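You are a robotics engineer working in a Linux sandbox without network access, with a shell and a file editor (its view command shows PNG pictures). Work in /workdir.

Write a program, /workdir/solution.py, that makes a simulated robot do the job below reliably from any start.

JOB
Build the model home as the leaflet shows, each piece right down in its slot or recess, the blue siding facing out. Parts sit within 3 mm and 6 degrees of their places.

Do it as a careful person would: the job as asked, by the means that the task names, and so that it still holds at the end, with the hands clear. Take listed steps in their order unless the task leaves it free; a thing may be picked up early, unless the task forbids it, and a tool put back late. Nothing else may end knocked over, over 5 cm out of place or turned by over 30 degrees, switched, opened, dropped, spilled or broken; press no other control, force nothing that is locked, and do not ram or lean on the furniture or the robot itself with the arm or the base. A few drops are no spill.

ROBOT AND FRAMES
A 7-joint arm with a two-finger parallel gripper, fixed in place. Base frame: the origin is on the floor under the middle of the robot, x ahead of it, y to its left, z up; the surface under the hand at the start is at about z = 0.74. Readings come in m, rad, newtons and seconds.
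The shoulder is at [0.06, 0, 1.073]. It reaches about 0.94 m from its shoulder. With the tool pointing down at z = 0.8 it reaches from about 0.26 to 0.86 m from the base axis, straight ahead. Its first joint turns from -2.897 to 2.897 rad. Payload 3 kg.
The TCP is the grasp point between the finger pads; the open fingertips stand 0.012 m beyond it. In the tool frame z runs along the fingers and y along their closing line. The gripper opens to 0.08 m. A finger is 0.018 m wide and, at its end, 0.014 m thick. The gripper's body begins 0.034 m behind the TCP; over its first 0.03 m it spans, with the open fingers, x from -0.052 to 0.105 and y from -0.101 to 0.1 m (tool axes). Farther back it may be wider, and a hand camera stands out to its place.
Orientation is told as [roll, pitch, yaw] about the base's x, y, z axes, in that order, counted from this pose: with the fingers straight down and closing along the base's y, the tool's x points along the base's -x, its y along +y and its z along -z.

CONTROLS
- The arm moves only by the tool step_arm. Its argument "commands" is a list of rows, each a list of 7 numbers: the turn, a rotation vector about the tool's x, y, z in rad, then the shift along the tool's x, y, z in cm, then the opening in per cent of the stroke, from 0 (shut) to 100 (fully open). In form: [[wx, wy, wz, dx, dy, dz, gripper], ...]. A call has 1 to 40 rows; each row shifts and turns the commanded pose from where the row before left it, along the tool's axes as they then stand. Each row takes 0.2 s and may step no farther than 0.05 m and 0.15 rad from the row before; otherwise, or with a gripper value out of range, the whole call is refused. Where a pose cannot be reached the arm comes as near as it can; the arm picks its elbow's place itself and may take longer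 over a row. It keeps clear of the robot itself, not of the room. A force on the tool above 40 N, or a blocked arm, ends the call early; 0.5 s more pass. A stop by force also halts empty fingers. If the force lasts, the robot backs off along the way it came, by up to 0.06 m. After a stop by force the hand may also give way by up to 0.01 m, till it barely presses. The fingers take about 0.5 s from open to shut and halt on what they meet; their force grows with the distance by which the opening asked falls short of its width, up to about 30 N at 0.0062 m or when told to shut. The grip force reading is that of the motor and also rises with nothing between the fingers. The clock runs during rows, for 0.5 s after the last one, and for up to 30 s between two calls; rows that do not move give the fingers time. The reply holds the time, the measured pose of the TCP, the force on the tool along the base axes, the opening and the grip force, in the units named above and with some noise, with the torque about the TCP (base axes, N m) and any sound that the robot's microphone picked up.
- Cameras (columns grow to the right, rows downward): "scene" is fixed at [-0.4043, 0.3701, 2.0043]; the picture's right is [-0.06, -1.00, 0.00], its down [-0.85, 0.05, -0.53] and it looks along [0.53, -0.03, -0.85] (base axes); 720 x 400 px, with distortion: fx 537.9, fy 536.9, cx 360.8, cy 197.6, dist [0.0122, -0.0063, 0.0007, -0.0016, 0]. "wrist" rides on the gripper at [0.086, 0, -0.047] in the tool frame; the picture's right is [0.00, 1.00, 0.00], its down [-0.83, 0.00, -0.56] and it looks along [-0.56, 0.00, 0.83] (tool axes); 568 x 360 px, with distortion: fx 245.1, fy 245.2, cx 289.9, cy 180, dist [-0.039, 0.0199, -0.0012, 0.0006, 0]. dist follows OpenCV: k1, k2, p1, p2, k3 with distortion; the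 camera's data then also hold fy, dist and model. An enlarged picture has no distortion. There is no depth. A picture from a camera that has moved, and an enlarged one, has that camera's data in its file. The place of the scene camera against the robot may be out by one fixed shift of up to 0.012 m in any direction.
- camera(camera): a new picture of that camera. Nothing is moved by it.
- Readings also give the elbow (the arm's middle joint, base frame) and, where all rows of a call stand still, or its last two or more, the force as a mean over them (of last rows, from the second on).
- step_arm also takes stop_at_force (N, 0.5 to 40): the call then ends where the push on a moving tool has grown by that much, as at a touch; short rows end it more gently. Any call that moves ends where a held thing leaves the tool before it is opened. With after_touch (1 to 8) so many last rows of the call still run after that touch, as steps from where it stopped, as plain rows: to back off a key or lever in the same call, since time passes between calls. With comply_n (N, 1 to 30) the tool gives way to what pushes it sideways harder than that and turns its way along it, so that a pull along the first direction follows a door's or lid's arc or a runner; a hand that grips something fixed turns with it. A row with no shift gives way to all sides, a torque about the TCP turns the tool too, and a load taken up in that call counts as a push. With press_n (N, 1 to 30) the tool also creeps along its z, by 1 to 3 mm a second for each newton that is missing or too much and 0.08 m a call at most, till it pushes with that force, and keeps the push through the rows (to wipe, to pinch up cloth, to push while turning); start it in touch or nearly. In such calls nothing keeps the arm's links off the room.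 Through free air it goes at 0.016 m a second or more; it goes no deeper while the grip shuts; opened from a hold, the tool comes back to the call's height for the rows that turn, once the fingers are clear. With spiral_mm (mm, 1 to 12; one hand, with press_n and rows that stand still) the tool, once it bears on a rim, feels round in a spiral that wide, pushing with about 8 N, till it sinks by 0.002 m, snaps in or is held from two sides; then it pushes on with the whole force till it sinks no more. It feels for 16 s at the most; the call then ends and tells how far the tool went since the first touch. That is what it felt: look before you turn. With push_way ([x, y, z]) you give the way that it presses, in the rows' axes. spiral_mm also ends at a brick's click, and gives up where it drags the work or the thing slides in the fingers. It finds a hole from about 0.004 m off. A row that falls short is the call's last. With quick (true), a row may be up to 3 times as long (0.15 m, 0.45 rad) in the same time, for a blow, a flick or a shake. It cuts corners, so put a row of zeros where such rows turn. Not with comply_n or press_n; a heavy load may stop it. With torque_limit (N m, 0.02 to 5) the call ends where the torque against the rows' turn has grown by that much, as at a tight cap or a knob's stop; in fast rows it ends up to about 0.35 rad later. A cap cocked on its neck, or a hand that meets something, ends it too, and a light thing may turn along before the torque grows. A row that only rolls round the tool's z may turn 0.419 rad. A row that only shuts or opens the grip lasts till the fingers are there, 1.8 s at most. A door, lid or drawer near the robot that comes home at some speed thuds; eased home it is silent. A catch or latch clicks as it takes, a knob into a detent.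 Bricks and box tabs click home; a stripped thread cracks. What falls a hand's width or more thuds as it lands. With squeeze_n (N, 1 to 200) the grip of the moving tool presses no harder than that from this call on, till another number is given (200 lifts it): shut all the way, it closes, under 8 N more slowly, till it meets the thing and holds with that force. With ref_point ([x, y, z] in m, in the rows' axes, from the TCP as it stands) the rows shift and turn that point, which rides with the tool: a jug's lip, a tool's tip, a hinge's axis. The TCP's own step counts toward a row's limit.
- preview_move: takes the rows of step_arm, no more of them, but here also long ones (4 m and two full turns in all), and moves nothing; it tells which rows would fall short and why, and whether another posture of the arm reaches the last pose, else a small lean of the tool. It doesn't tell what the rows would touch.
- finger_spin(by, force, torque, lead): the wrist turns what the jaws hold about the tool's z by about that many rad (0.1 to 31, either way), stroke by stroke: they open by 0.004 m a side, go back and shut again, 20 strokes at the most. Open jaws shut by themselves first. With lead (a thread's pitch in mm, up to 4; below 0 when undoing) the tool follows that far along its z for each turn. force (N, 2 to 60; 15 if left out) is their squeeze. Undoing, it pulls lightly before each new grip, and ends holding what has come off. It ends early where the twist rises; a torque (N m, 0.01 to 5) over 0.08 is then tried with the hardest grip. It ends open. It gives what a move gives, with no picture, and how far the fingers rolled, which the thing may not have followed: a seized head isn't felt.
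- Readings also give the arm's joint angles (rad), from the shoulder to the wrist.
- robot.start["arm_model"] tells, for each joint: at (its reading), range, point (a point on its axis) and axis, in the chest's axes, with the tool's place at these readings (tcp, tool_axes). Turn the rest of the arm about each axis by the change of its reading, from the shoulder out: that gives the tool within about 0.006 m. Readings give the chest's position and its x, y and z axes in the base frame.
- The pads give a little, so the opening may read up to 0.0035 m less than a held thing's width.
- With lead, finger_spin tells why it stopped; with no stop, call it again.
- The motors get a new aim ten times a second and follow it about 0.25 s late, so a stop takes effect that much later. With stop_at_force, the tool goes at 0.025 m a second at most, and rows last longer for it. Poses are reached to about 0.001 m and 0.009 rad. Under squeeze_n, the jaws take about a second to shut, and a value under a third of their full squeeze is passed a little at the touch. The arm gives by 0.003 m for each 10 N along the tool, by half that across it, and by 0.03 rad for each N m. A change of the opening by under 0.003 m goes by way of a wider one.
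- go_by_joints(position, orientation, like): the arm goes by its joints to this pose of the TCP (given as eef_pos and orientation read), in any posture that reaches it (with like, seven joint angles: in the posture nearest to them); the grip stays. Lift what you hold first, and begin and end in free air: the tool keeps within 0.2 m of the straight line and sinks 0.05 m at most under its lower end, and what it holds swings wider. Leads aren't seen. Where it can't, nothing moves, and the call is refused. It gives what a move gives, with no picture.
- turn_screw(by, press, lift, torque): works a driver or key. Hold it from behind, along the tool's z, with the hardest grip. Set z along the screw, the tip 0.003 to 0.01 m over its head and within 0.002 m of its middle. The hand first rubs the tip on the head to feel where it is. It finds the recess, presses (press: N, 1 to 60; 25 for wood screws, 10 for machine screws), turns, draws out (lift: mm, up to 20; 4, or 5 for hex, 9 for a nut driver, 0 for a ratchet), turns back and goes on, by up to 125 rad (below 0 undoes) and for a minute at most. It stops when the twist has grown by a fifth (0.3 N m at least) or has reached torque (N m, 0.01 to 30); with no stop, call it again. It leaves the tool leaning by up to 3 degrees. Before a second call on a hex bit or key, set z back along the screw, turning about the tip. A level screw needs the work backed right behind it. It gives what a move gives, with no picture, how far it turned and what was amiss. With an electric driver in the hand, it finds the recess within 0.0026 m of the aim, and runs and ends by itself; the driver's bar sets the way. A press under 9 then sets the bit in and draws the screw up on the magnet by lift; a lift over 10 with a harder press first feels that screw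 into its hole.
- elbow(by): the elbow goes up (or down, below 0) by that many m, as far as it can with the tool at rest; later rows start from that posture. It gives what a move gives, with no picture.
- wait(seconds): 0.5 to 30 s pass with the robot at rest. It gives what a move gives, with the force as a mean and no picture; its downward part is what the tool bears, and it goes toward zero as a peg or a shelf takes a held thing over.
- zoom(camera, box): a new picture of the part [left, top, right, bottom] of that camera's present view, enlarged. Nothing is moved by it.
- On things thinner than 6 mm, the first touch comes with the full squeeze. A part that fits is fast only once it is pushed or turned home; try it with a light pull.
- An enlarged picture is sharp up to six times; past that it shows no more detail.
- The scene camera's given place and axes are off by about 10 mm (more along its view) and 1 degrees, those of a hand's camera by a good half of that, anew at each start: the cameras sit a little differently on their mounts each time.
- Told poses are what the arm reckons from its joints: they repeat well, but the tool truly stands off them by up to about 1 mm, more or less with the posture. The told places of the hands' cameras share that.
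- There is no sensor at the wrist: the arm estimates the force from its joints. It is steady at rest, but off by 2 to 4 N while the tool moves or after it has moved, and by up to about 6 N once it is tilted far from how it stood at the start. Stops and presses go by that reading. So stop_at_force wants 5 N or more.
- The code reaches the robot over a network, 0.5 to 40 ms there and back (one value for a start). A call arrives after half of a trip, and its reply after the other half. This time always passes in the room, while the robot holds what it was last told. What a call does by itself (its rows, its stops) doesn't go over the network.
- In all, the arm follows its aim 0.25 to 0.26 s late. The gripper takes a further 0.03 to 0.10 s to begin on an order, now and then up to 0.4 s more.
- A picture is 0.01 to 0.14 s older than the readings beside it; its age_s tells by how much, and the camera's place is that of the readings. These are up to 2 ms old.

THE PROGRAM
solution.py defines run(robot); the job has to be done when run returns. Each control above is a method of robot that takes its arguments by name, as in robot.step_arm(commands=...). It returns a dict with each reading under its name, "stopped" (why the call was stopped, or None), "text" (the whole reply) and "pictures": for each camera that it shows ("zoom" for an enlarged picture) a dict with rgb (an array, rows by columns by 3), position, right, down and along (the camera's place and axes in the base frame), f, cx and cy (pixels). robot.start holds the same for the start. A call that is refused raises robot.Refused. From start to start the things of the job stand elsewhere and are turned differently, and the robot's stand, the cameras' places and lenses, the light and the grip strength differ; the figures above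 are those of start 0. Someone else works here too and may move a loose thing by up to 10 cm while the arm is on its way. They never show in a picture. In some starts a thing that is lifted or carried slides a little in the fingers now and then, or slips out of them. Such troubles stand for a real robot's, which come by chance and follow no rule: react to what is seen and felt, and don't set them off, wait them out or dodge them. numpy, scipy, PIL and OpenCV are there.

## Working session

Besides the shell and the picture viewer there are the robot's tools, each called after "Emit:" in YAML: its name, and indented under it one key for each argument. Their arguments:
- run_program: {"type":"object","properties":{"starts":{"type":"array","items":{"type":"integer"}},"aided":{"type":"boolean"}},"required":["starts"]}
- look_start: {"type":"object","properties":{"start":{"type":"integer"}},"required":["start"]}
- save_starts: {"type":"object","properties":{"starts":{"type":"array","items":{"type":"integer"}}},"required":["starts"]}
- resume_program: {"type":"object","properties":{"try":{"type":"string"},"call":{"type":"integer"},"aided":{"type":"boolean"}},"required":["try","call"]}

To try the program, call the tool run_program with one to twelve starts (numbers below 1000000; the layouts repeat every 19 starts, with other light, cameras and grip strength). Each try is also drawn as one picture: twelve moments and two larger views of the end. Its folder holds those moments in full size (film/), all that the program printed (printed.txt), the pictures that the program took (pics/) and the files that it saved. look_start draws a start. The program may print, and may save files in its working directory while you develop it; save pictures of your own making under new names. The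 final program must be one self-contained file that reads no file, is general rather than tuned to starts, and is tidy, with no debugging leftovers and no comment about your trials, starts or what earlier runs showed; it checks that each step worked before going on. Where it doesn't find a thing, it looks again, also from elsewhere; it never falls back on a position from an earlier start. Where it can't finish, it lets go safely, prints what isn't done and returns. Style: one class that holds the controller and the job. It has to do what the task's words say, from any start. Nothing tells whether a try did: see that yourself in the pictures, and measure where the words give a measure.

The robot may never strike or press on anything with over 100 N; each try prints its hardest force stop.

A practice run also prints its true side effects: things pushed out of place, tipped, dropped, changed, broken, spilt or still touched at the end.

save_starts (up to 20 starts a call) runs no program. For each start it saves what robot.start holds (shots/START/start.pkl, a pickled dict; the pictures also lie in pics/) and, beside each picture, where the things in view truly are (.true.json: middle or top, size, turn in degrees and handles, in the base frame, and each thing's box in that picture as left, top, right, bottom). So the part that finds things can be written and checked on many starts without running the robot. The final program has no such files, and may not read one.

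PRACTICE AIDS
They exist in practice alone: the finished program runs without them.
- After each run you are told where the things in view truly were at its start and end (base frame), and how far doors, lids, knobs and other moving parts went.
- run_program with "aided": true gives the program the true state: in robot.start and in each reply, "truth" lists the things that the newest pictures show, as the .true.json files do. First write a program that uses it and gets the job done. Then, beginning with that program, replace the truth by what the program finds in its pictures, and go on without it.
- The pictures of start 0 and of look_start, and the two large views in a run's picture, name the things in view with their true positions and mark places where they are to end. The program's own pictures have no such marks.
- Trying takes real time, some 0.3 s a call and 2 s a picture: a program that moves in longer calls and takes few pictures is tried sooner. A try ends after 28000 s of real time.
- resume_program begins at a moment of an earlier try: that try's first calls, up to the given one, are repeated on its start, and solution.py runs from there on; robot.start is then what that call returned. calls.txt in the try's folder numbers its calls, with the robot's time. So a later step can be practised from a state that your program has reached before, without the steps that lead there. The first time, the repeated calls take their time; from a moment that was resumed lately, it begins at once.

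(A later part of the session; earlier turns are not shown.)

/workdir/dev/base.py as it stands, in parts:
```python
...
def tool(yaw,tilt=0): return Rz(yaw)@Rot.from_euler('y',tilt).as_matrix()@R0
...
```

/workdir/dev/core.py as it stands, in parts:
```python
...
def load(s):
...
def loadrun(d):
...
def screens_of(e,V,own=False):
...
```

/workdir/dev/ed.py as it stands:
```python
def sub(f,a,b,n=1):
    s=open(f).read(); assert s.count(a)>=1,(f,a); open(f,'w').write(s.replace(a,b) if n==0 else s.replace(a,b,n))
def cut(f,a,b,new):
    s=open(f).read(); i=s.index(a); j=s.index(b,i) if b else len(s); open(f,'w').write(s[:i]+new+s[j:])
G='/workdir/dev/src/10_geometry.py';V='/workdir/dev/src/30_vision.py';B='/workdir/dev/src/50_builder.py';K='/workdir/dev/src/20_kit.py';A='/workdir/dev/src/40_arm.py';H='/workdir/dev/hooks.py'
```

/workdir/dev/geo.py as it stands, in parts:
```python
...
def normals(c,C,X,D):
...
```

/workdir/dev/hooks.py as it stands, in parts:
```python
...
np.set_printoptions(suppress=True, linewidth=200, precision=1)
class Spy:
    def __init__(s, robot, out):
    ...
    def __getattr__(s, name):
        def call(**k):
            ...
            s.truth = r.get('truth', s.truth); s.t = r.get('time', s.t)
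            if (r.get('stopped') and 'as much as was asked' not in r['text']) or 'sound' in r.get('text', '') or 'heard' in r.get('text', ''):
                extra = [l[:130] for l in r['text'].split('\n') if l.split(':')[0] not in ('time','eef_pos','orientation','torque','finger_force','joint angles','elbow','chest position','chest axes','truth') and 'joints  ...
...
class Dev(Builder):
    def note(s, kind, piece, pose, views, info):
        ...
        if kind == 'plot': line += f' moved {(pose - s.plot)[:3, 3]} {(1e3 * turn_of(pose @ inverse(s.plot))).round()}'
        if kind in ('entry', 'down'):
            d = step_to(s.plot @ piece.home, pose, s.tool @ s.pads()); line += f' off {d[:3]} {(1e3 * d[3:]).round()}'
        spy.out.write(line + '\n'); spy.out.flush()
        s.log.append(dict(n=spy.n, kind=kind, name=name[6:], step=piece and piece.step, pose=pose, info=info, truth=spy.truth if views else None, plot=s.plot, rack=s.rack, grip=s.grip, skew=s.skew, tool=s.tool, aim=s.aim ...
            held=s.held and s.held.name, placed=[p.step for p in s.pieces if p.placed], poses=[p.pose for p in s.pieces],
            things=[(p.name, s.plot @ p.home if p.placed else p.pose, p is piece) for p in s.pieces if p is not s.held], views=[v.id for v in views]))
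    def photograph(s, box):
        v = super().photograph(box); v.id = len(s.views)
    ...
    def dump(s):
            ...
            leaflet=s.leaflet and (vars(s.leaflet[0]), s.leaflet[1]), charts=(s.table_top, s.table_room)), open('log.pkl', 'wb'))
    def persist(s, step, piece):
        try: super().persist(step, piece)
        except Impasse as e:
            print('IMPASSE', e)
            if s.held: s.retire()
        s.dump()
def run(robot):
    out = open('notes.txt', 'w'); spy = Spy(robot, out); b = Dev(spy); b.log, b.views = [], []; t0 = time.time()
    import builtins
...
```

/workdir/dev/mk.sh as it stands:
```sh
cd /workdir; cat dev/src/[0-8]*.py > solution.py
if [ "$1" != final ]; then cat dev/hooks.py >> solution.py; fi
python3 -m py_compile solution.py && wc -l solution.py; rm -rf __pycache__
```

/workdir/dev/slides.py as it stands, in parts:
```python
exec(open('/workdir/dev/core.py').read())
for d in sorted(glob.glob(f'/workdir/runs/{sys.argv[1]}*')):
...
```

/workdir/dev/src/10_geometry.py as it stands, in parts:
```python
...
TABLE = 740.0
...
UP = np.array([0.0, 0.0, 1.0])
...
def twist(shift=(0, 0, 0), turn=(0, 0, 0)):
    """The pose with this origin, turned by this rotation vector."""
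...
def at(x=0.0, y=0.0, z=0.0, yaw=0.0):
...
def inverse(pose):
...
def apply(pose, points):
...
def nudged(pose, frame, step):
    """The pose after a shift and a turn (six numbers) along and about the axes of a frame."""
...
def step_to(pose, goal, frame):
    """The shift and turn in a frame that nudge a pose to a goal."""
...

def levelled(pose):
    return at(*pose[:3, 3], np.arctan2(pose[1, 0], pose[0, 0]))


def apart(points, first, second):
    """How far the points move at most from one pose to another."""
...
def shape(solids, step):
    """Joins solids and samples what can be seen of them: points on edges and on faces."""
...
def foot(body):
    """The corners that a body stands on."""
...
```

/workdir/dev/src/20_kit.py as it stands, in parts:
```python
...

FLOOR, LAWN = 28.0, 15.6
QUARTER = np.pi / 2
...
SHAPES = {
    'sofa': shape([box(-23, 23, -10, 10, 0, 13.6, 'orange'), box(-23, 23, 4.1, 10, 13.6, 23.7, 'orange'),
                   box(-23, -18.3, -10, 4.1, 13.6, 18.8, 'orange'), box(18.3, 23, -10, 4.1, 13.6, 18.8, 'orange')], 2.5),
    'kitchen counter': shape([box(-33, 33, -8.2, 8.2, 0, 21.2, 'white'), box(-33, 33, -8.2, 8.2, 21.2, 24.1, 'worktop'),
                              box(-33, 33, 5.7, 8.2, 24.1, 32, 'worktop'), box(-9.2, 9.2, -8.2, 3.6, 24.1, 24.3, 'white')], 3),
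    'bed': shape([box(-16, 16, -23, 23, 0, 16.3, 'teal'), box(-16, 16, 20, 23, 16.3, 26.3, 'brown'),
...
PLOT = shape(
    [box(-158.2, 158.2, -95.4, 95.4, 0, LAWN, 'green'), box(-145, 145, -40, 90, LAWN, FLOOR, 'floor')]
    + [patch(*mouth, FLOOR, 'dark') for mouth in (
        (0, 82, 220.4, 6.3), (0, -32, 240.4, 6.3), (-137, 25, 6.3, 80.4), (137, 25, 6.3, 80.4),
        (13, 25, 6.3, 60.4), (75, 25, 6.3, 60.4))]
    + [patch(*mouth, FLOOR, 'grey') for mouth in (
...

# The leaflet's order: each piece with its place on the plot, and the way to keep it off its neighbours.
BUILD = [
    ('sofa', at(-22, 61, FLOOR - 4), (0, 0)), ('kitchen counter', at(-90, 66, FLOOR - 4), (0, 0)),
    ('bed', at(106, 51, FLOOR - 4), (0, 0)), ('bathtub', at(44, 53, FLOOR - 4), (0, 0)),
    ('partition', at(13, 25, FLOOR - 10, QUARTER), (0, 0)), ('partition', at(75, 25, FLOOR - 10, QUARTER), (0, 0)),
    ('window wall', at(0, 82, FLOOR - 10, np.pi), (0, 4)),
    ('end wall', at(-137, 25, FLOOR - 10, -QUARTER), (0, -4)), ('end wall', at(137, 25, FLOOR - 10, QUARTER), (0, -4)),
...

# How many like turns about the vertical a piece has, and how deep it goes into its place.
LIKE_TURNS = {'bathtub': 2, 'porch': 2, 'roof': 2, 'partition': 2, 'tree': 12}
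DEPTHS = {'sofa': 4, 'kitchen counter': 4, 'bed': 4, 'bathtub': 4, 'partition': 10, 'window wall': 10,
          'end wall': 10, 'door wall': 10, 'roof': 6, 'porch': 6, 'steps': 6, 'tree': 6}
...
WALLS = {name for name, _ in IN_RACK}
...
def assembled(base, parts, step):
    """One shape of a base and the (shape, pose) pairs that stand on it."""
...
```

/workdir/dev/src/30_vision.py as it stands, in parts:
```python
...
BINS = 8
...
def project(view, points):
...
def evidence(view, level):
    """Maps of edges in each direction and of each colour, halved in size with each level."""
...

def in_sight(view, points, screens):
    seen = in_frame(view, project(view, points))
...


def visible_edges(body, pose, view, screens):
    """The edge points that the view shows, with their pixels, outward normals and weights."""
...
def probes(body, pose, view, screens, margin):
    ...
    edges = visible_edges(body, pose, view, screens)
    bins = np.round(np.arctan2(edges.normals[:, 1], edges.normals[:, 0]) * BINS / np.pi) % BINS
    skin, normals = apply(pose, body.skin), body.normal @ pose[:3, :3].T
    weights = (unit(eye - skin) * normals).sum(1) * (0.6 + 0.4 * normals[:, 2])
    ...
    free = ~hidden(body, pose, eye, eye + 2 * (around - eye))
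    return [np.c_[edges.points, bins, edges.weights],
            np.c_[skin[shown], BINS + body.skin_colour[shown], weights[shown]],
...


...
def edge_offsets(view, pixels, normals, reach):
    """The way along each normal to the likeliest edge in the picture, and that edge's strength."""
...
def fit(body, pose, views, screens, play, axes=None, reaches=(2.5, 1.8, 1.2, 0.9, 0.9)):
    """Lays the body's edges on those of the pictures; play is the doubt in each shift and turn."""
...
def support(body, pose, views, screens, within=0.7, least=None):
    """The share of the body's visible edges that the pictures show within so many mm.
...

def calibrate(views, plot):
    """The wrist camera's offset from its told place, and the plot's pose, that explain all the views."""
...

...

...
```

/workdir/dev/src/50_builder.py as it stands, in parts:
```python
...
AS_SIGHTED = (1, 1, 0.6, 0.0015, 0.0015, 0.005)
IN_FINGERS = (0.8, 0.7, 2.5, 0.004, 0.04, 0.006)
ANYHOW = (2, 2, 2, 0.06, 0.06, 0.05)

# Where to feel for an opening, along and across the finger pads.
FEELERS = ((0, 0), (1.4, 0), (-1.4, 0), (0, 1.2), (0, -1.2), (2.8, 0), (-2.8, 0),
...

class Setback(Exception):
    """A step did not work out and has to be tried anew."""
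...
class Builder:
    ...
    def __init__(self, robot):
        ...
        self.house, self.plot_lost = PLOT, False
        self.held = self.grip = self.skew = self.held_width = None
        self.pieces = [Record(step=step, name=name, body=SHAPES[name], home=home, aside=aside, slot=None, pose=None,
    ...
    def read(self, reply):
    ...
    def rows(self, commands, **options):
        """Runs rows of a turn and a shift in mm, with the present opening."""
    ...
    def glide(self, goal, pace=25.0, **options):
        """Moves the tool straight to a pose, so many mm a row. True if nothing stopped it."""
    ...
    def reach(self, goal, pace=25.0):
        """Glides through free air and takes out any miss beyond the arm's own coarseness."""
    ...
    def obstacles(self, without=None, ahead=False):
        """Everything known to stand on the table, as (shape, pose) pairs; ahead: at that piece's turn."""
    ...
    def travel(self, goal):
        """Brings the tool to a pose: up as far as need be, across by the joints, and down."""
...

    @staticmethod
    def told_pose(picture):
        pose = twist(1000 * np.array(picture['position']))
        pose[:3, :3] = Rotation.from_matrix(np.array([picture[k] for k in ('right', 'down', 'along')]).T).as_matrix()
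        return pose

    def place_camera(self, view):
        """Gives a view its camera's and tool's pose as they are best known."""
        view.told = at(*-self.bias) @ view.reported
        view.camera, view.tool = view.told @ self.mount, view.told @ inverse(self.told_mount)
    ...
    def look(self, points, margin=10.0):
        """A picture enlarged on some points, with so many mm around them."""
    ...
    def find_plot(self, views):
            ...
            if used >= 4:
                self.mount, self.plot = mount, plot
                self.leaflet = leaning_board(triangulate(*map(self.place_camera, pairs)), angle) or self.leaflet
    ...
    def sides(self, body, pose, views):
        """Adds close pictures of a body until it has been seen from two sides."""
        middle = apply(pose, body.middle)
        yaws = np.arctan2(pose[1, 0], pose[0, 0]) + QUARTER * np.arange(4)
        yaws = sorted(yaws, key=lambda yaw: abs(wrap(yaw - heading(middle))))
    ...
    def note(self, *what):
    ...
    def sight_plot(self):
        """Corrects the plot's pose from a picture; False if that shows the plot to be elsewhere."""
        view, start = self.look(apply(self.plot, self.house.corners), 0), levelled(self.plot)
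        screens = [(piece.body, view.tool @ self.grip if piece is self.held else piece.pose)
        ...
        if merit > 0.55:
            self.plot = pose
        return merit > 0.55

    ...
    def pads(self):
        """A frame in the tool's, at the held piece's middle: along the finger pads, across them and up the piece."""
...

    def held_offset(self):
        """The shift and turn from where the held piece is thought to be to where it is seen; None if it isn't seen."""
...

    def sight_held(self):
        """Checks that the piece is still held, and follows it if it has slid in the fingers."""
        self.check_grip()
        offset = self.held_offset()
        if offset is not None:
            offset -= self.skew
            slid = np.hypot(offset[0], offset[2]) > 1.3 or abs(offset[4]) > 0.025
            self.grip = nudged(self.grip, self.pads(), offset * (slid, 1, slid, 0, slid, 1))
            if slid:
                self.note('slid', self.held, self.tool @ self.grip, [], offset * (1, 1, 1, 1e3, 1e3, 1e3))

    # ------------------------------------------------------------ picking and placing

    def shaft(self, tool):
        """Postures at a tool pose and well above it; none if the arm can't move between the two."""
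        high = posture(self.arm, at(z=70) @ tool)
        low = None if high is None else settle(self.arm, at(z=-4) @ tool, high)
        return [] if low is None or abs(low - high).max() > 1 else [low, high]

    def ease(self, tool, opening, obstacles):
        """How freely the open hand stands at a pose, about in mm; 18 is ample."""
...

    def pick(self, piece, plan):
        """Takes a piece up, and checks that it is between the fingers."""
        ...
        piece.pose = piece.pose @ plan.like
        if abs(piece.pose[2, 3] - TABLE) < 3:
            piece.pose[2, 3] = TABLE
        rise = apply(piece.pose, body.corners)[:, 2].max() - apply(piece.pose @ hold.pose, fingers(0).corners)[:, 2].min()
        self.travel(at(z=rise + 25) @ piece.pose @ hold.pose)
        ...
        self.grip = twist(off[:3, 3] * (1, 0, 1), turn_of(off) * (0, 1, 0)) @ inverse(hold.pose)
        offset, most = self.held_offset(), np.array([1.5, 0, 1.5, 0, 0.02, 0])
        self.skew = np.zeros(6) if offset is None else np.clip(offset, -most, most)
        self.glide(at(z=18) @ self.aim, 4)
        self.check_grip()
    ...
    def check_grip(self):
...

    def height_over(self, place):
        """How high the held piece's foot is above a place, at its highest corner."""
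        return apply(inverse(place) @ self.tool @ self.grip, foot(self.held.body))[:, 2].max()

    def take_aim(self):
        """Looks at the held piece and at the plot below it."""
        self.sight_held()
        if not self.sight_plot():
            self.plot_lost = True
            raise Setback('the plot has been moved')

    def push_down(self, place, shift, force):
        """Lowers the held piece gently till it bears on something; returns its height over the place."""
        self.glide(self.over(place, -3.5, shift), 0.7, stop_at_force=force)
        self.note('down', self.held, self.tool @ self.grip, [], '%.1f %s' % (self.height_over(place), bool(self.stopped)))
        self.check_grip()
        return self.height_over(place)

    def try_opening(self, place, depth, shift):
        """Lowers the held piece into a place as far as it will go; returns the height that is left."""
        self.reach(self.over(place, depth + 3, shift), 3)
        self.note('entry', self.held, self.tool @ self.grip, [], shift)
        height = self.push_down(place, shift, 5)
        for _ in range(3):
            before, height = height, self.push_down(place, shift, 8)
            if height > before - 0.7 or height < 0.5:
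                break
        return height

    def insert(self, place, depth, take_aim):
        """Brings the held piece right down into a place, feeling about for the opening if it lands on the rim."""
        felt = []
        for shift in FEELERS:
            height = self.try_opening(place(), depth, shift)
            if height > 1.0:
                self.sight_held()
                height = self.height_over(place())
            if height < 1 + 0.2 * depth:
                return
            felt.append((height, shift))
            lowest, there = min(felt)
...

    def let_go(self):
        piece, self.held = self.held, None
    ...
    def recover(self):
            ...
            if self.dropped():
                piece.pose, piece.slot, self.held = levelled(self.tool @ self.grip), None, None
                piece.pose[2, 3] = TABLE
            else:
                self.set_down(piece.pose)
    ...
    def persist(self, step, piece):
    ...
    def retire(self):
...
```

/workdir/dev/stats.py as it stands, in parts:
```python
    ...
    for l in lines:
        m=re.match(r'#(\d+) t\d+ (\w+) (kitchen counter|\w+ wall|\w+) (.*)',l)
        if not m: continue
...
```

```bash
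cd /workdir; export OMP_NUM_THREADS=1; cat > dev/t_slide.py <<'EOF'
exec(open('/workdir/dev/core.py').read())
def traced(body,pose,view,screens):
    edges=visible_edges(body,pose,view,screens)
    depth=apply(inverse(view.camera),edges.points)[:,2]
    offsets,strength=edge_offsets(view,edges.pixels,edges.normals,1.2*view.focal/np.median(depth))
    pts=edges.points+(offsets*depth/view.focal)[:,None]*(edges.normals@view.camera[:3,:2].T)
    keep=(strength>0.02)&(abs(edges.normals[:,1])>0.35)
    return Record(points=apply(inverse(view.tool),pts[keep]),normals=edges.normals[keep],w=abs(edges.normals[keep,1]))
def curve(tr,view,screens,drops):
    pts=apply(view.tool,tr.points);seen=in_sight(view,pts,screens)
    bins=(np.round(np.arctan2(tr.normals[:,1],tr.normals[:,0])*BINS/np.pi)%BINS).astype(int)[seen]
    px=project(view,pts[seen]-drops[:,None,None]*UP);maps=evidence(view,0)
    u=np.clip(px[...,0]+.5,0,maps.shape[2]-1).astype(int);v=np.clip(px[...,1]+.5,0,maps.shape[1]-1).astype(int)
    return maps[bins,v,u]@tr.w[seen]/255/max(tr.w[seen].sum(),3),tr.w[seen].sum()
drops=np.arange(-3,12,.1)
for d in sys.argv[1:]:
    L,V=loadrun(d);out=[]
    for e in L['log']:
        if e['kind']=='grasp': ref=None;touched=False
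        if e['kind']=='down': touched=True
        if e['kind']=='held' and not touched:
            v=V[e['views'][0]];scr=screens_of(e,V);body=SHAPES[e['name']]
            if ref is None: ref=traced(body,e['pose'],v,scr);c0=curve(ref,v,scr,drops)[0];out.append(f"\n  {e['n']} {e['name']} n{ref.w.sum():.0f} {c0[30]:.2f}:");continue
            c,n=curve(ref,v,scr,drops);i=c.argmax();z=c[27:34].max()
            out.append(f"[{drops[i]:.1f} {c[i]:.2f}/{z:.2f}]")
        for v in V: v.maps={}
    s=' '.join(out)
    print(d,' | '.join(x.strip() for x in s.split('\n')))
EOF
python3 dev/t_slide.py 015_start57 015_start72 015_start88 015_start87 011_start60 2>&1 | sed 's/kitchen counter/kc/g; s/ wall/w/g'
```

```text
015_start57  | 49 sofa n42 0.67: [0.1 0.48/0.48] [-0.1 0.50/0.50] | 111 kc n23 0.80: [0.0 0.63/0.63] [-0.1 0.65/0.65] | 142 bed n79 0.70: [-0.2 0.60/0.60] [-0.2 0.55/0.55] | 175 bathtub n95 0.71: [0.0 0.59/0.59] [0.0 0.68/0.68] | 206 partition n4 0.77: [-0.2 0.43/0.43] [0.0 0.63/0.63] | 237 partition n4 0.71: [-0.1 0.47/0.47] [-0.1 0.53/0.53] | 266 windoww n0 0.00: [-3.0 0.00/0.00] [-3.0 0.00/0.00] | 311 endw n4 0.77: [-1.1 0.54/0.52] [-0.1 0.18/0.18] | 343 endw n4 0.77: [0.0 0.55/0.55] [0.1 0.42/0.42] | 375 doorw n0 0.00: [-3.0 0.00/0.00] [-3.0 0.00/0.00] | 454 roof n86 0.78: [0.1 0.77/0.77] [0.1 0.73/0.73] | 486 porch n98 0.81: [0.0 0.65/0.65] [-0.2 0.77/0.77] | 517 steps n59 0.63: [0.0 0.65/0.65] [-0.1 0.75/0.75] | 549 tree n41 0.77: [0.1 0.86/0.86] [0.1 0.73/0.73] | 580 tree n42 0.78: [0.0 0.80/0.80] [0.1 0.70/0.70]
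015_start72  | 46 sofa n89 0.59: [-0.9 0.64/0.40] [-1.1 0.55/0.43] | 97 kc n23 0.88: [-0.1 0.64/0.64] [0.0 0.71/0.71] | 221 kc n20 0.89: | 303 bed n66 0.76: [0.0 0.77/0.77] [0.0 0.69/0.69] | 333 bathtub n42 0.77: [-0.2 0.59/0.59] [-0.2 0.54/0.54] | 367 partition n4 0.63: [-0.4 0.44/0.44] [0.0 0.46/0.46] | 400 partition n4 0.73: [0.2 0.45/0.45] [0.0 0.60/0.60] | 431 windoww n0 0.00: [-3.0 0.00/0.00] [-3.0 0.00/0.00] | 462 endw n3 0.71: [-0.1 0.70/0.70] [-0.3 0.41/0.41] | 492 endw n4 0.67: [-0.1 0.52/0.52] [0.0 0.22/0.22] | 526 doorw n0 0.00: [-3.0 0.00/0.00] [-3.0 0.00/0.00] | 692 doorw n0 0.00: [-3.0 0.00/0.00] [-3.0 0.00/0.00] | 761 doorw n0 0.00: [-3.0 0.00/0.00] [-3.0 0.00/0.00] | 795 roof n110 0.82: [0.0 0.61/0.61] [-0.1 0.66/0.66] | 826 porch n95 0.77: [0.2 0.70/0.70] [0.0 0.80/0.80] | 865 steps n42 0.85: [1.6 0.86/0.00] | 887 steps n70 0.79: | 957 steps n20 0.83: [0.0 0.86/0.86] | 981 steps n70 0.72: [0.2 0.79/0.79] [0.2 0.83/0.83] | 1016 tree n47 0.59: [0.3 0.53/0.53] [0.0 0.54/0.54] | 1072 tree n49 0.62: [0.2 0.52/0.52] [1.2 0.39/0.18] | 1202 tree n49 0.64: [0.2 0.59/0.59] [0.2 0.66/0.66]
015_start88  | 43 sofa n40 0.65: [-0.3 0.48/0.48] [-0.2 0.48/0.48] | 87 kc n19 0.85: [-0.1 0.77/0.77] [-0.2 0.77/0.77] | 119 bed n43 0.69: [0.2 0.75/0.75] [0.2 0.72/0.72] | 149 bathtub n40 0.78: [0.1 0.61/0.61] [0.0 0.56/0.56] | 181 partition n4 0.68: [0.0 0.56/0.56] [0.0 0.62/0.62] | 213 partition n2 0.24: [-3.0 0.00/0.00] [-0.2 0.15/0.15] | 245 windoww n0 0.00: [-3.0 0.00/0.00] [-3.0 0.00/0.00] | 277 endw n2 0.37: [-1.0 0.02/0.01] [0.4 0.06/0.00] | 307 endw n2 0.30: [0.0 0.13/0.13] [0.0 0.27/0.27] | 340 doorw n0 0.00: [-3.0 0.00/0.00] [-3.0 0.00/0.00] | 421 doorw n0 0.00: [-3.0 0.00/0.00] [-3.0 0.00/0.00] | 455 roof n87 0.78: [0.0 0.82/0.82] [0.0 0.82/0.82] | 488 porch n70 0.72: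 | 502 porch n86 0.71: [-0.1 0.70/0.70] [-0.1 0.35/0.35] | 540 steps n23 0.71: [1.4 0.49/0.04] | 561 steps n70 0.79: [0.9 0.77/0.72] [0.1 0.82/0.82] | 619 tree n30 0.73: [0.0 0.70/0.70] [0.3 0.60/0.60] | 653 tree n52 0.64: [0.6 0.35/0.33] [0.7 0.51/0.42] | 687 tree n51 0.56: [0.1 0.45/0.45] [0.0 0.53/0.53]
015_start87  | 45 sofa n76 0.55: [-0.2 0.51/0.51] [-0.2 0.58/0.58] | 77 kc n19 0.90: [-0.1 0.80/0.80] [-0.2 0.73/0.73] | 109 bed n65 0.81: [-0.2 0.69/0.69] [0.0 0.70/0.70] | 142 bathtub n45 0.79: [0.0 0.68/0.68] [0.0 0.72/0.72] | 174 partition n4 0.76: [0.0 0.60/0.60] [0.1 0.57/0.57] | 206 partition n4 0.77: [0.1 0.59/0.59] [-0.1 0.65/0.65] | 237 windoww n0 0.00: [-3.0 0.00/0.00] [-3.0 0.00/0.00] | 267 endw n4 0.70: [0.0 0.68/0.68] [0.0 0.75/0.75] | 299 endw n4 0.74: [0.1 0.47/0.47] [-0.1 0.26/0.26] | 332 doorw n0 0.00: [-3.0 0.00/0.00] [-3.0 0.00/0.00] | 443 roof n86 0.73: [0.1 0.72/0.72] [0.1 0.69/0.69] | 572 roof n87 0.75: [-0.1 0.74/0.74] [0.1 0.70/0.70] | 718 roof n86 0.76: [0.0 0.75/0.75] [0.0 0.66/0.66] | 851 roof n87 0.76: [0.0 0.75/0.75] [0.0 0.64/0.64] | 921 roof n87 0.71: [0.1 0.70/0.70] [0.1 0.69/0.69] | 1051 porch n86 0.82: [-0.1 0.76/0.76] [-0.3 0.54/0.54] | 1087 steps n70 0.79: [0.0 0.79/0.79] [0.1 0.83/0.83] | 1158 steps n56 0.92: [0.0 0.88/0.88] [0.0 0.93/0.93] | 1189 tree n30 0.69: [-0.2 0.73/0.73] [0.1 0.58/0.58] | 1222 tree n30 0.70: [0.1 0.72/0.72] | 1247 tree n40 0.66: [-0.1 0.55/0.55] | 1268 tree n38 0.71: [0.0 0.73/0.73] | 1291 tree n38 0.72: [0.0 0.69/0.69] | 1313 tree n38 0.70: [0.0 0.69/0.69] | 1336 tree n38 0.72: [0.1 0.66/0.66]
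011_start60  | 72 sofa n42 0.75: [0.0 0.67/0.67] | 101 kc n23 0.89: [-0.2 0.74/0.74] | 129 bed n74 0.65: [1.2 0.59/0.54] | 158 bathtub n39 0.65: [0.0 0.68/0.68] | 188 porch n80 0.85: | 211 partition n4 0.69: [0.0 0.70/0.70] | 238 partition n2 0.60: [-0.9 0.60/0.60] | 266 windoww n0 0.00: [-3.0 0.00/0.00] | 294 endw n4 0.59: [0.0 0.71/0.71] | 322 endw n2 0.63: [-3.0 0.00/0.00] | 350 doorw n0 0.00: [-3.0 0.00/0.00] | 396 roof n32 0.55: [0.0 0.62/0.62] | 509 roof n84 0.80: [-0.2 0.76/0.76] | 542 porch n88 0.84: [3.4 0.81/0.75] | 574 steps n24 0.82: | 595 steps n70 0.90: [0.0 0.82/0.82] | 626 tree n38 0.76: [0.1 0.60/0.60] | 656 tree n48 0.58: [0.0 0.62/0.62]
```

```bash
cd /workdir; export OMP_NUM_THREADS=1; cat > dev/t_h.py <<'EOF'
exec(open('/workdir/dev/core.py').read())
A=[];rows=[]
for d in sorted(glob.glob(f'/workdir/runs/{sys.argv[1]}*')):
    L=pickle.load(open(d+'/log.pkl','rb'));R=[]
    for e in L['log']:
        if e['kind']=='grasp': ok=True;n=0;last=None;z0=e['pose'][2,3]-TABLE
        if e['kind']=='slid': ok=False
        if e['kind']=='entry': n+=1
        if e['kind']=='down': last=e
        if e['kind']=='inspect' and ok and n==1 and abs(z0)<12:
            home=BUILD[e['step']][1];z=apply(last['pose'],foot(SHAPES[e['name']]))[:,2].mean()
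            if e['name'] in WALLS: z-=z0-6.5
            R.append((e['step'],z-(last['plot']@home)[2,3],z-TABLE-home[2,3]))
    R=np.array(R);print(d[-2:],' '.join('%d:%.1f'%(s,c) for s,v,c in R));rows.append(np.c_[R,R[:,2]-np.median(R[:,2])])
R=np.concatenate(rows);print(R[:,1:].mean(0),R[:,1:].std(0))
for s in range(15): print(s,R[R[:,0]==s,1:].mean(0),R[R[:,0]==s,1:].std(0))
EOF
python3 dev/t_h.py 015
```

```text
57 0:0.2 1:0.0 2:-0.2 3:0.1 4:-0.8 5:-1.0 7:-0.1 8:0.1 10:0.0 11:-0.0 12:0.3 13:0.3 14:0.1
58 0:-0.0 1:0.2 2:-0.1 3:-0.2 5:-1.1 6:-0.5 10:-0.3 11:0.3 14:0.4
62 0:-0.3 1:0.1 2:-0.2 3:-0.5 4:-0.5 5:-0.7 6:-0.3 8:-0.5 9:-0.7 10:0.1 12:0.5 13:0.1 14:0.3
64 0:-0.3 1:-0.4 2:-0.2 3:-0.2 4:-0.5 5:-0.7 6:-0.5 7:-0.7 8:-0.5 9:-0.6 10:0.3 13:0.4 14:0.3
65 0:-0.0 1:-0.1 2:0.1 3:0.0 4:-0.5 5:-0.5 7:-0.5 8:-0.5 9:-0.5 10:-0.2 11:-0.0 12:0.4 13:0.4 14:0.4
72 0:-0.3 2:-0.0 3:0.2 4:-0.6 5:-0.6 6:-0.4 7:-0.6 8:-0.7 10:-0.1 12:0.5 14:0.4
74 2:-0.2 3:0.0 4:-0.2 5:-0.3 7:-0.6 8:-0.1 9:-0.6 11:0.5 13:0.3 14:0.6
75 0:-0.1 1:-0.2 2:0.0 3:-0.1 4:-0.3 5:-0.3 6:-0.7 7:-0.8 8:-0.6 9:-0.4 10:0.3 12:0.5 13:0.3
85 0:-0.1 3:-0.2 4:-0.3 5:-0.4 7:-0.8 8:-0.4 9:-0.8 10:0.2 11:0.2 13:0.6 14:0.7
86 0:-0.2 1:-0.0 2:-0.1 3:-0.3 4:-0.8 5:-0.4 6:-0.8 7:-0.6 8:-0.4 9:-0.9 10:0.2 12:0.4 13:0.3
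87 1:0.3 2:0.2 3:0.0 4:-0.7 5:-0.5 6:-0.5 7:-0.3 8:-0.6 11:0.2 13:0.3
88 1:-0.3 4:-0.3 6:-0.7 8:-0.4 9:-0.6 10:-0.1 11:0.4 14:0.5
[-0.26 -0.17  0.04] [0.6  0.41 0.41]
0 [-0.29 -0.15  0.06] [0.3  0.16 0.05]
1 [-0.1  -0.04  0.16] [0.57 0.22 0.19]
2 [-0.32 -0.07  0.13] [0.44 0.15 0.18]
3 [-0.27 -0.09  0.11] [0.38 0.18 0.17]
4 [-0.7  -0.5  -0.29] [0.38 0.2  0.26]
5 [-0.73 -0.59 -0.39] [0.35 0.25 0.3 ]
6 [-0.57 -0.56 -0.29] [0.48 0.16 0.19]
7 [-0.49 -0.56 -0.37] [0.36 0.22 0.16]
8 [-0.67 -0.42 -0.21] [0.33 0.22 0.18]
9 [-0.76 -0.65 -0.41] [0.58 0.15 0.16]
10 [0.13 0.04 0.26] [0.52 0.2  0.26]
11 [0.44 0.23 0.37] [0.46 0.2  0.28]
12 [0.54 0.43 0.62] [0.2  0.07 0.19]
13 [-0.01  0.35  0.54] [0.35 0.12 0.16]
14 [0.44 0.42 0.63] [0.68 0.17 0.23]
```

```bash
cd /workdir; cp -r dev/src dev/src_015; python3 - <<'EOF'
exec(open('dev/ed.py').read())
sub(K,"FLOOR, LAWN = 28.0, 15.6","FLOOR, LAWN = 28.0, 16.0")
sub(K,", 6.5))",", 7))",0)
cut(K,"# The leaflet's order","# How many like","""# The leaflet's order: each piece with its place on the plot, and where a wall comes down clear of its neighbours.
BUILD = [
    ('sofa', at(-22, 61, FLOOR - 4), (0, 0)), ('kitchen counter', at(-90, 66, FLOOR - 4), (0, 0)),
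    ('bed', at(106, 51, FLOOR - 4), (0, 0)), ('bathtub', at(44, 53, FLOOR - 4), (0, 0)),
    ('partition', at(13, 25, FLOOR - 10, QUARTER), (6, 0)), ('partition', at(75, 25, FLOOR - 10, QUARTER), (-6, 0)),
    ('window wall', at(0, 82, FLOOR - 10, np.pi), (0, 6)),
    ('end wall', at(-137, 25, FLOOR - 10, -QUARTER), (-6, -4)), ('end wall', at(137, 25, FLOOR - 10, QUARTER), (6, -4)),
    ('door wall', at(0, -32, FLOOR - 10), (0, -6)),
    ('roof', at(75, 25, FLOOR + 50), (0, 0)),
    ('porch', at(-45, -56.5, LAWN - 6), (0, 0)), ('steps', at(-45, -82, LAWN - 6), (0, 0)),
    ('tree', at(-125, -72, LAWN - 6), (0, 0)), ('tree', at(75, -72, LAWN - 6), (0, 0))]

""")
sub(G,'''def levelled(pose):
    return at(*pose[:3, 3], np.arctan2(pose[1, 0], pose[0, 0]))
''','''def yaw_of(pose):
    return np.arctan2(pose[1, 0], pose[0, 0])


def standing(pose, level=TABLE):
    """The pose set upright at a height."""
    return at(*pose[:2, 3], level, yaw_of(pose))
''')
sub(V,'''def calibrate(views, plot):''','''def trace(body, pose, view, screens):
    """The edges of a held body that would show a slide, just where the view has them, in the tool's frame."""
    edges = visible_edges(body, pose, view, screens)
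    if not len(edges.points):
        return np.zeros((0, 3)), np.zeros((0, 2))
    size = apply(inverse(view.camera), edges.points)[:, 2] / view.focal
    offsets, strength = edge_offsets(view, edges.pixels, edges.normals, 1.2 / np.median(size))
    points = edges.points + (offsets * size)[:, None] * (edges.normals @ view.camera[:3, :2].T)
    telling = (strength > 0.02) & (abs(edges.normals[:, 1]) > 0.35)
    return apply(inverse(view.tool), points[telling]), edges.normals[telling]


def slide_since(traced, view, screens):
    """How far the traced edges have clearly sunk in a later view."""
    seen = in_sight(view, apply(view.tool, traced[0]), screens)
    points, normals = apply(view.tool, traced[0][seen]), traced[1][seen]
    weights, drops = abs(normals[:, 1]), np.arange(-0.5, 14, 0.1)
    if weights.sum() < 12:
        return 0.0
    pixels = project(view, points - drops[:, None, None] * UP)
    u, v = np.moveaxis(np.clip(pixels + 0.5, 0, np.array(view.rgb.shape[1::-1]) - 1).astype(int), -1, 0)
    scores = evidence(view, 0)[edge_bins(normals), v, u] @ weights / weights.sum() / 255
    return drops[scores.argmax()] if scores.max() > max(0.45, scores[drops < 0.55].max() + 0.28) else 0.0


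def calibrate(views, plot):''')
sub(V,'''    bins = np.round(np.arctan2(edges.normals[:, 1], edges.normals[:, 0]) * BINS / np.pi) % BINS
''','')
sub(V,"np.c_[edges.points, bins, edges.weights]","np.c_[edges.points, edge_bins(edges.normals), edges.weights]")
sub(V,'''def in_sight(view''','''def edge_bins(normals):
    return np.round(np.arctan2(normals[:, 1], normals[:, 0]) * BINS / np.pi).astype(int) % BINS


def in_sight(view''')
sub(B,"self.held = self.grip = self.skew = self.held_width = None","self.held = self.grip = self.traced = self.held_width = None")
sub(B,"self.mount, self.plot = mount, plot","self.mount, self.plot = mount, standing(plot)")
sub(B,"yaws = np.arctan2(pose[1, 0], pose[0, 0]) + QUARTER","yaws = yaw_of(pose) + QUARTER")
sub(B,"self.house.corners), 0), levelled(self.plot)","self.house.corners), 0), self.plot")
sub(B,"            self.plot = pose\n","            self.plot = standing(pose)\n")
cut(B,"    def held_offset(self):","    # ------------------------------------------------------------ picking",'''    def sight_held(self):
        """Checks that the piece is still held, sees how it lies across the pads and follows a slide down them."""
        self.check_grip()
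        body, screens = self.held.body, self.obstacles()
        points = apply(self.grip, body.hull)
        view = self.look(apply(self.tool, points[points[:, 0] < 85]), 11)
        slide = slide_since(self.traced, view, screens) if self.traced else 0
        self.grip = at(*-slide * UP @ view.tool[:3, :3]) @ self.grip
        pose, frame = view.tool @ self.grip, view.tool @ self.pads()
        seen = fit(body, pose, [view], screens, IN_FINGERS, frame, reaches=(1.8, 1.4, 1.0, 0.7, 0.7))
        share = support(body, seen, [view], screens, 0.5)
        self.note('held', self.held, seen, [view], '%.2f' % share)
        if slide:
            self.note('slid', self.held, seen, [], round(slide, 1))
        if share > 0.45:
            self.grip = nudged(self.grip, self.pads(), step_to(pose, seen, frame) * (0, 1, 0, 0, 0, 1))
        if slide or not self.traced:
            self.traced = trace(body, seen, view, screens)

''')
sub(B,'''        if abs(piece.pose[2, 3] - TABLE) < 3:
            piece.pose[2, 3] = TABLE
''','''        if self.stands(piece):
            piece.pose = standing(piece.pose, self.level(piece))
''')
sub(B,'''    def pick(self, piece, plan):''','''    @staticmethod
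    def level(piece):
        """The height at which a piece stands before it is built in."""
        return TABLE if piece.slot is None else TABLE + piece.slot[2, 3]

    def stands(self, piece):
        return abs(piece.pose[2, 3] - self.level(piece)) < 4 and piece.pose[2, 2] > 0.99

    def pick(self, piece, plan):''')
sub(B,'''        offset, most = self.held_offset(), np.array([1.5, 0, 1.5, 0, 0.02, 0])
        self.skew = np.zeros(6) if offset is None else np.clip(offset, -most, most)
''','''        self.traced = None
        self.sight_held()
''')
cut(B,"    def height_over(self, place):","    def let_go(self):",'''    def height_over(self, place):
        return (self.tool @ self.grip - place)[2, 3]

    def take_aim(self):
        """Looks at the held piece and at the plot below it."""
        self.sight_held()
        if not self.sight_plot():
            self.plot_lost = True
            raise Setback('the plot has been moved')

    def push_down(self, place, force):
        """Lowers the held piece gently till it bears on something; returns its height over the place."""
        self.glide(at(z=-self.height_over(place) - 2 - force / 3) @ self.aim, 0.7, stop_at_force=force)
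        self.note('down', self.held, self.tool @ self.grip, [], '%.1f %s' % (self.height_over(place), bool(self.stopped)))
        self.check_grip()
        return self.height_over(place)

    def gauge(self, floor):
        """Stands a held wall on a floor for a moment, which levels it and tells how low it hangs."""
        self.reach(self.over(floor, 10), 4)
        height = self.push_down(floor, 6)
        self.note('gauge', self.held, self.tool @ self.grip, [], round(height, 1))
        if abs(height) > 1:
            self.grip = at(*-height * UP @ self.tool[:3, :3]) @ self.grip
        self.glide(at(z=5) @ self.aim, 3)

    def slide_in(self, place, depth, shift):
        """Dips one corner of a long tab into its slot, draws it to the slot's end and lowers the rest."""
        half, way = foot(self.held.body)[:, 0].max(), 1 if shift[0] >= 0 else -1
        tipped = twist((way * half, 0, 0), (0, way * 0.05, 0)) @ at(-way * half)
        entry, end = (place @ at(way * k * (3 + 2 * abs(shift[0]))) @ tipped for k in (-1.2, 0.8))
        self.reach(self.over(entry, depth + 3, (0, shift[1])), 3)
        self.note('entry', self.held, self.tool @ self.grip, [], shift)
        if self.glide(self.over(entry, depth - 4.5, (0, shift[1])), 0.7, stop_at_force=6):
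            self.glide(self.over(end, depth - 4.5), 0.7, stop_at_force=6)
            self.note('end', self.held, self.tool @ self.grip, [], '%s %s' % (bool(self.stopped), self.force))
            drawn = inverse(place @ tipped) @ self.tool @ self.grip
            self.glide(self.over(place @ at(drawn[0, 3] - 0.5 * way), depth - 6), 0.7, stop_at_force=8)

    def feel_in(self, place, depth, shift):
        """Lowers the held piece onto its place, and feels round for the opening if it lands on the rim."""
        self.reach(self.over(place, depth + 3, shift), 3)
        self.note('entry', self.held, self.tool @ self.grip, [], shift)
        if self.push_down(place, 5) > SEATED:
            self.rows([[0] * 6] * 2, press_n=10, spiral_mm=3, push_way=(-UP @ self.tool[:3, :3]).tolist())
            self.aim = self.tool
            self.note('spiral', self.held, self.tool @ self.grip, [], '%.1f %s' % (self.height_over(place), self.force))

    def insert(self, place, depth, aside, take_aim):
        """Brings the held piece right down into a place, which is asked for anew after each look."""
        enter = self.slide_in if self.held.body.radius > 120 else self.feel_in
        for shift in FEELERS:
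            take_aim()
            if self.held.name in WALLS:
                self.gauge(at(*aside, depth) @ place())
            enter(place(), depth, shift)
            if self.push_down(place(), 12) < SEATED:
                return
            self.glide(at(z=max(depth + 8 - self.height_over(place()), 3)) @ self.aim, 3)
        raise Setback('it does not go into its place')

    def place(self):
        """Sets the held piece right down in its place, lets go and checks that it sits there."""
        piece = self.held
        depth, aside = DEPTHS[piece.name], self.plot[:2, :2] @ piece.aside
        rise = max(self.house.high[2] - piece.home[2, 3], depth) + 24
        self.travel(self.over(at(*aside) @ self.plot @ piece.home, rise))
        self.take_aim()
        approach = at(*aside) @ self.plot @ piece.home
        self.reach(self.over(approach, rise))
        if not self.glide(self.over(approach, depth + 14), 5, stop_at_force=8):
            raise Setback('it met something above its place')
        self.insert(lambda: self.plot @ piece.home, depth, aside, self.take_aim)
        self.let_go()
        piece.slot = None
        if not self.sits_right(piece):
            raise Setback('it does not sit right')
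        piece.placed = True
        self.house = assembled(PLOT, [(other.body, other.home) for other in self.pieces if other.placed], 5)

    def sits_right(self, piece):
        """Whether a picture from above, or else one from the side, shows a piece standing in its place."""
        body, home, screens = piece.body, self.plot @ piece.home, self.obstacles(piece)
        views = [self.look(apply(home, body.corners), 16)]
        for _ in range(2):
            piece.pose = fit(body, piece.pose, views[-1:], screens, AS_SIGHTED)
            share, miss = support(body, piece.pose, views[-1:], screens, 0.9), apart(body.middle, piece.pose, home)
            self.note('inspect', piece, piece.pose, views[-1:], '%.2f miss %.1f' % (share, miss))
            if share > 0.6 and miss < 4:
                return True
            self.sides(body, home, views)
        return False

    def set_down(self, place):
        """Stands the held piece on the table or back in the rack, and lets go."""
        self.travel(self.over(place, 35))
        if self.held.slot is None:
            self.sight_held()
            self.reach(self.over(place, 16), 5)
            self.push_down(place, 8)
        else:
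            self.insert(lambda: place, 10, 6 * place[:2, 1], self.sight_held)
        self.let_go()

''')
sub(B,'''                piece.pose, piece.slot, self.held = levelled(self.tool @ self.grip), None, None
                piece.pose[2, 3] = TABLE
''','''                piece.pose, piece.slot, self.held = standing(self.tool @ self.grip), None, None
''')
cut(B,"# Where to feel for","class Setback",'''# The most that a piece may stand above the bottom of its place, and where to try it: along and across the pads.
SEATED = 1.2
FEELERS = ((0, 0), (-0.5, 0), (1, 1), (-1, -1), (2, 0), (-2, 0))


''')
sub(B,"ANYHOW = (2, 2, 2, 0.06, 0.06, 0.05)\n","")
sub(H,"skew=s.skew, ","")
sub(H,"if kind in ('entry', 'down'):","if kind in ('entry', 'down', 'spiral', 'end'):")
sub(H,"or 'heard' in r.get('text', ''):","or 'heard' in r.get('text', '') or k.get('spiral_mm'):")
sub(H,"l[:130]","l[:200]")
sub(H,"    def photograph(s, box):","""    inject = np.zeros(2)
    def over(s, place, rise, shift=(0, 0)): return super().over(place, rise, np.add(shift, s.inject))
    def insert(s, place, depth, aside, take_aim):
        if STRESS:
            rng = np.random.default_rng(int(abs(s.plot[0, 3]) * 100) + s.robot.n); a = rng.uniform(0, 2 * np.pi)
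            s.inject = STRESS * np.array([np.cos(a), np.sin(a) * (0.5 if s.held.name in WALLS else 1)])
            s.robot.out.write(f'#{s.robot.n} t0 inject {s.held.name} {s.inject}\\n')
        try: super().insert(place, depth, aside, take_aim)
        finally: s.inject = np.zeros(2)
    def recover(s):
        if s.robot.t > 1500: raise RuntimeError('too long')
        super().recover()
    def photograph(s, box):""")
sub(H,"class Spy:","STRESS = 2.0\nclass Spy:")
sub(H,"b = Dev(spy);","b = Dev(spy); pickle.dump({k: v for k, v in robot.start.items()}, open('start.pkl', 'wb'));")
sub(H,"    def persist(s, step, piece):\n        try: super().persist(step, piece)\n        except Impasse as e:\n            print('IMPASSE', e)\n            if s.held: s.retire()\n        s.dump()","    def persist(s, step, piece):\n        try: super().persist(step, piece)\n        finally: s.dump()")
EOF
sh dev/mk.sh; python3 dev/names.py
```

```text
1662 solution.py
undefined set()
unused ['run', 'run']
no attr set()
```

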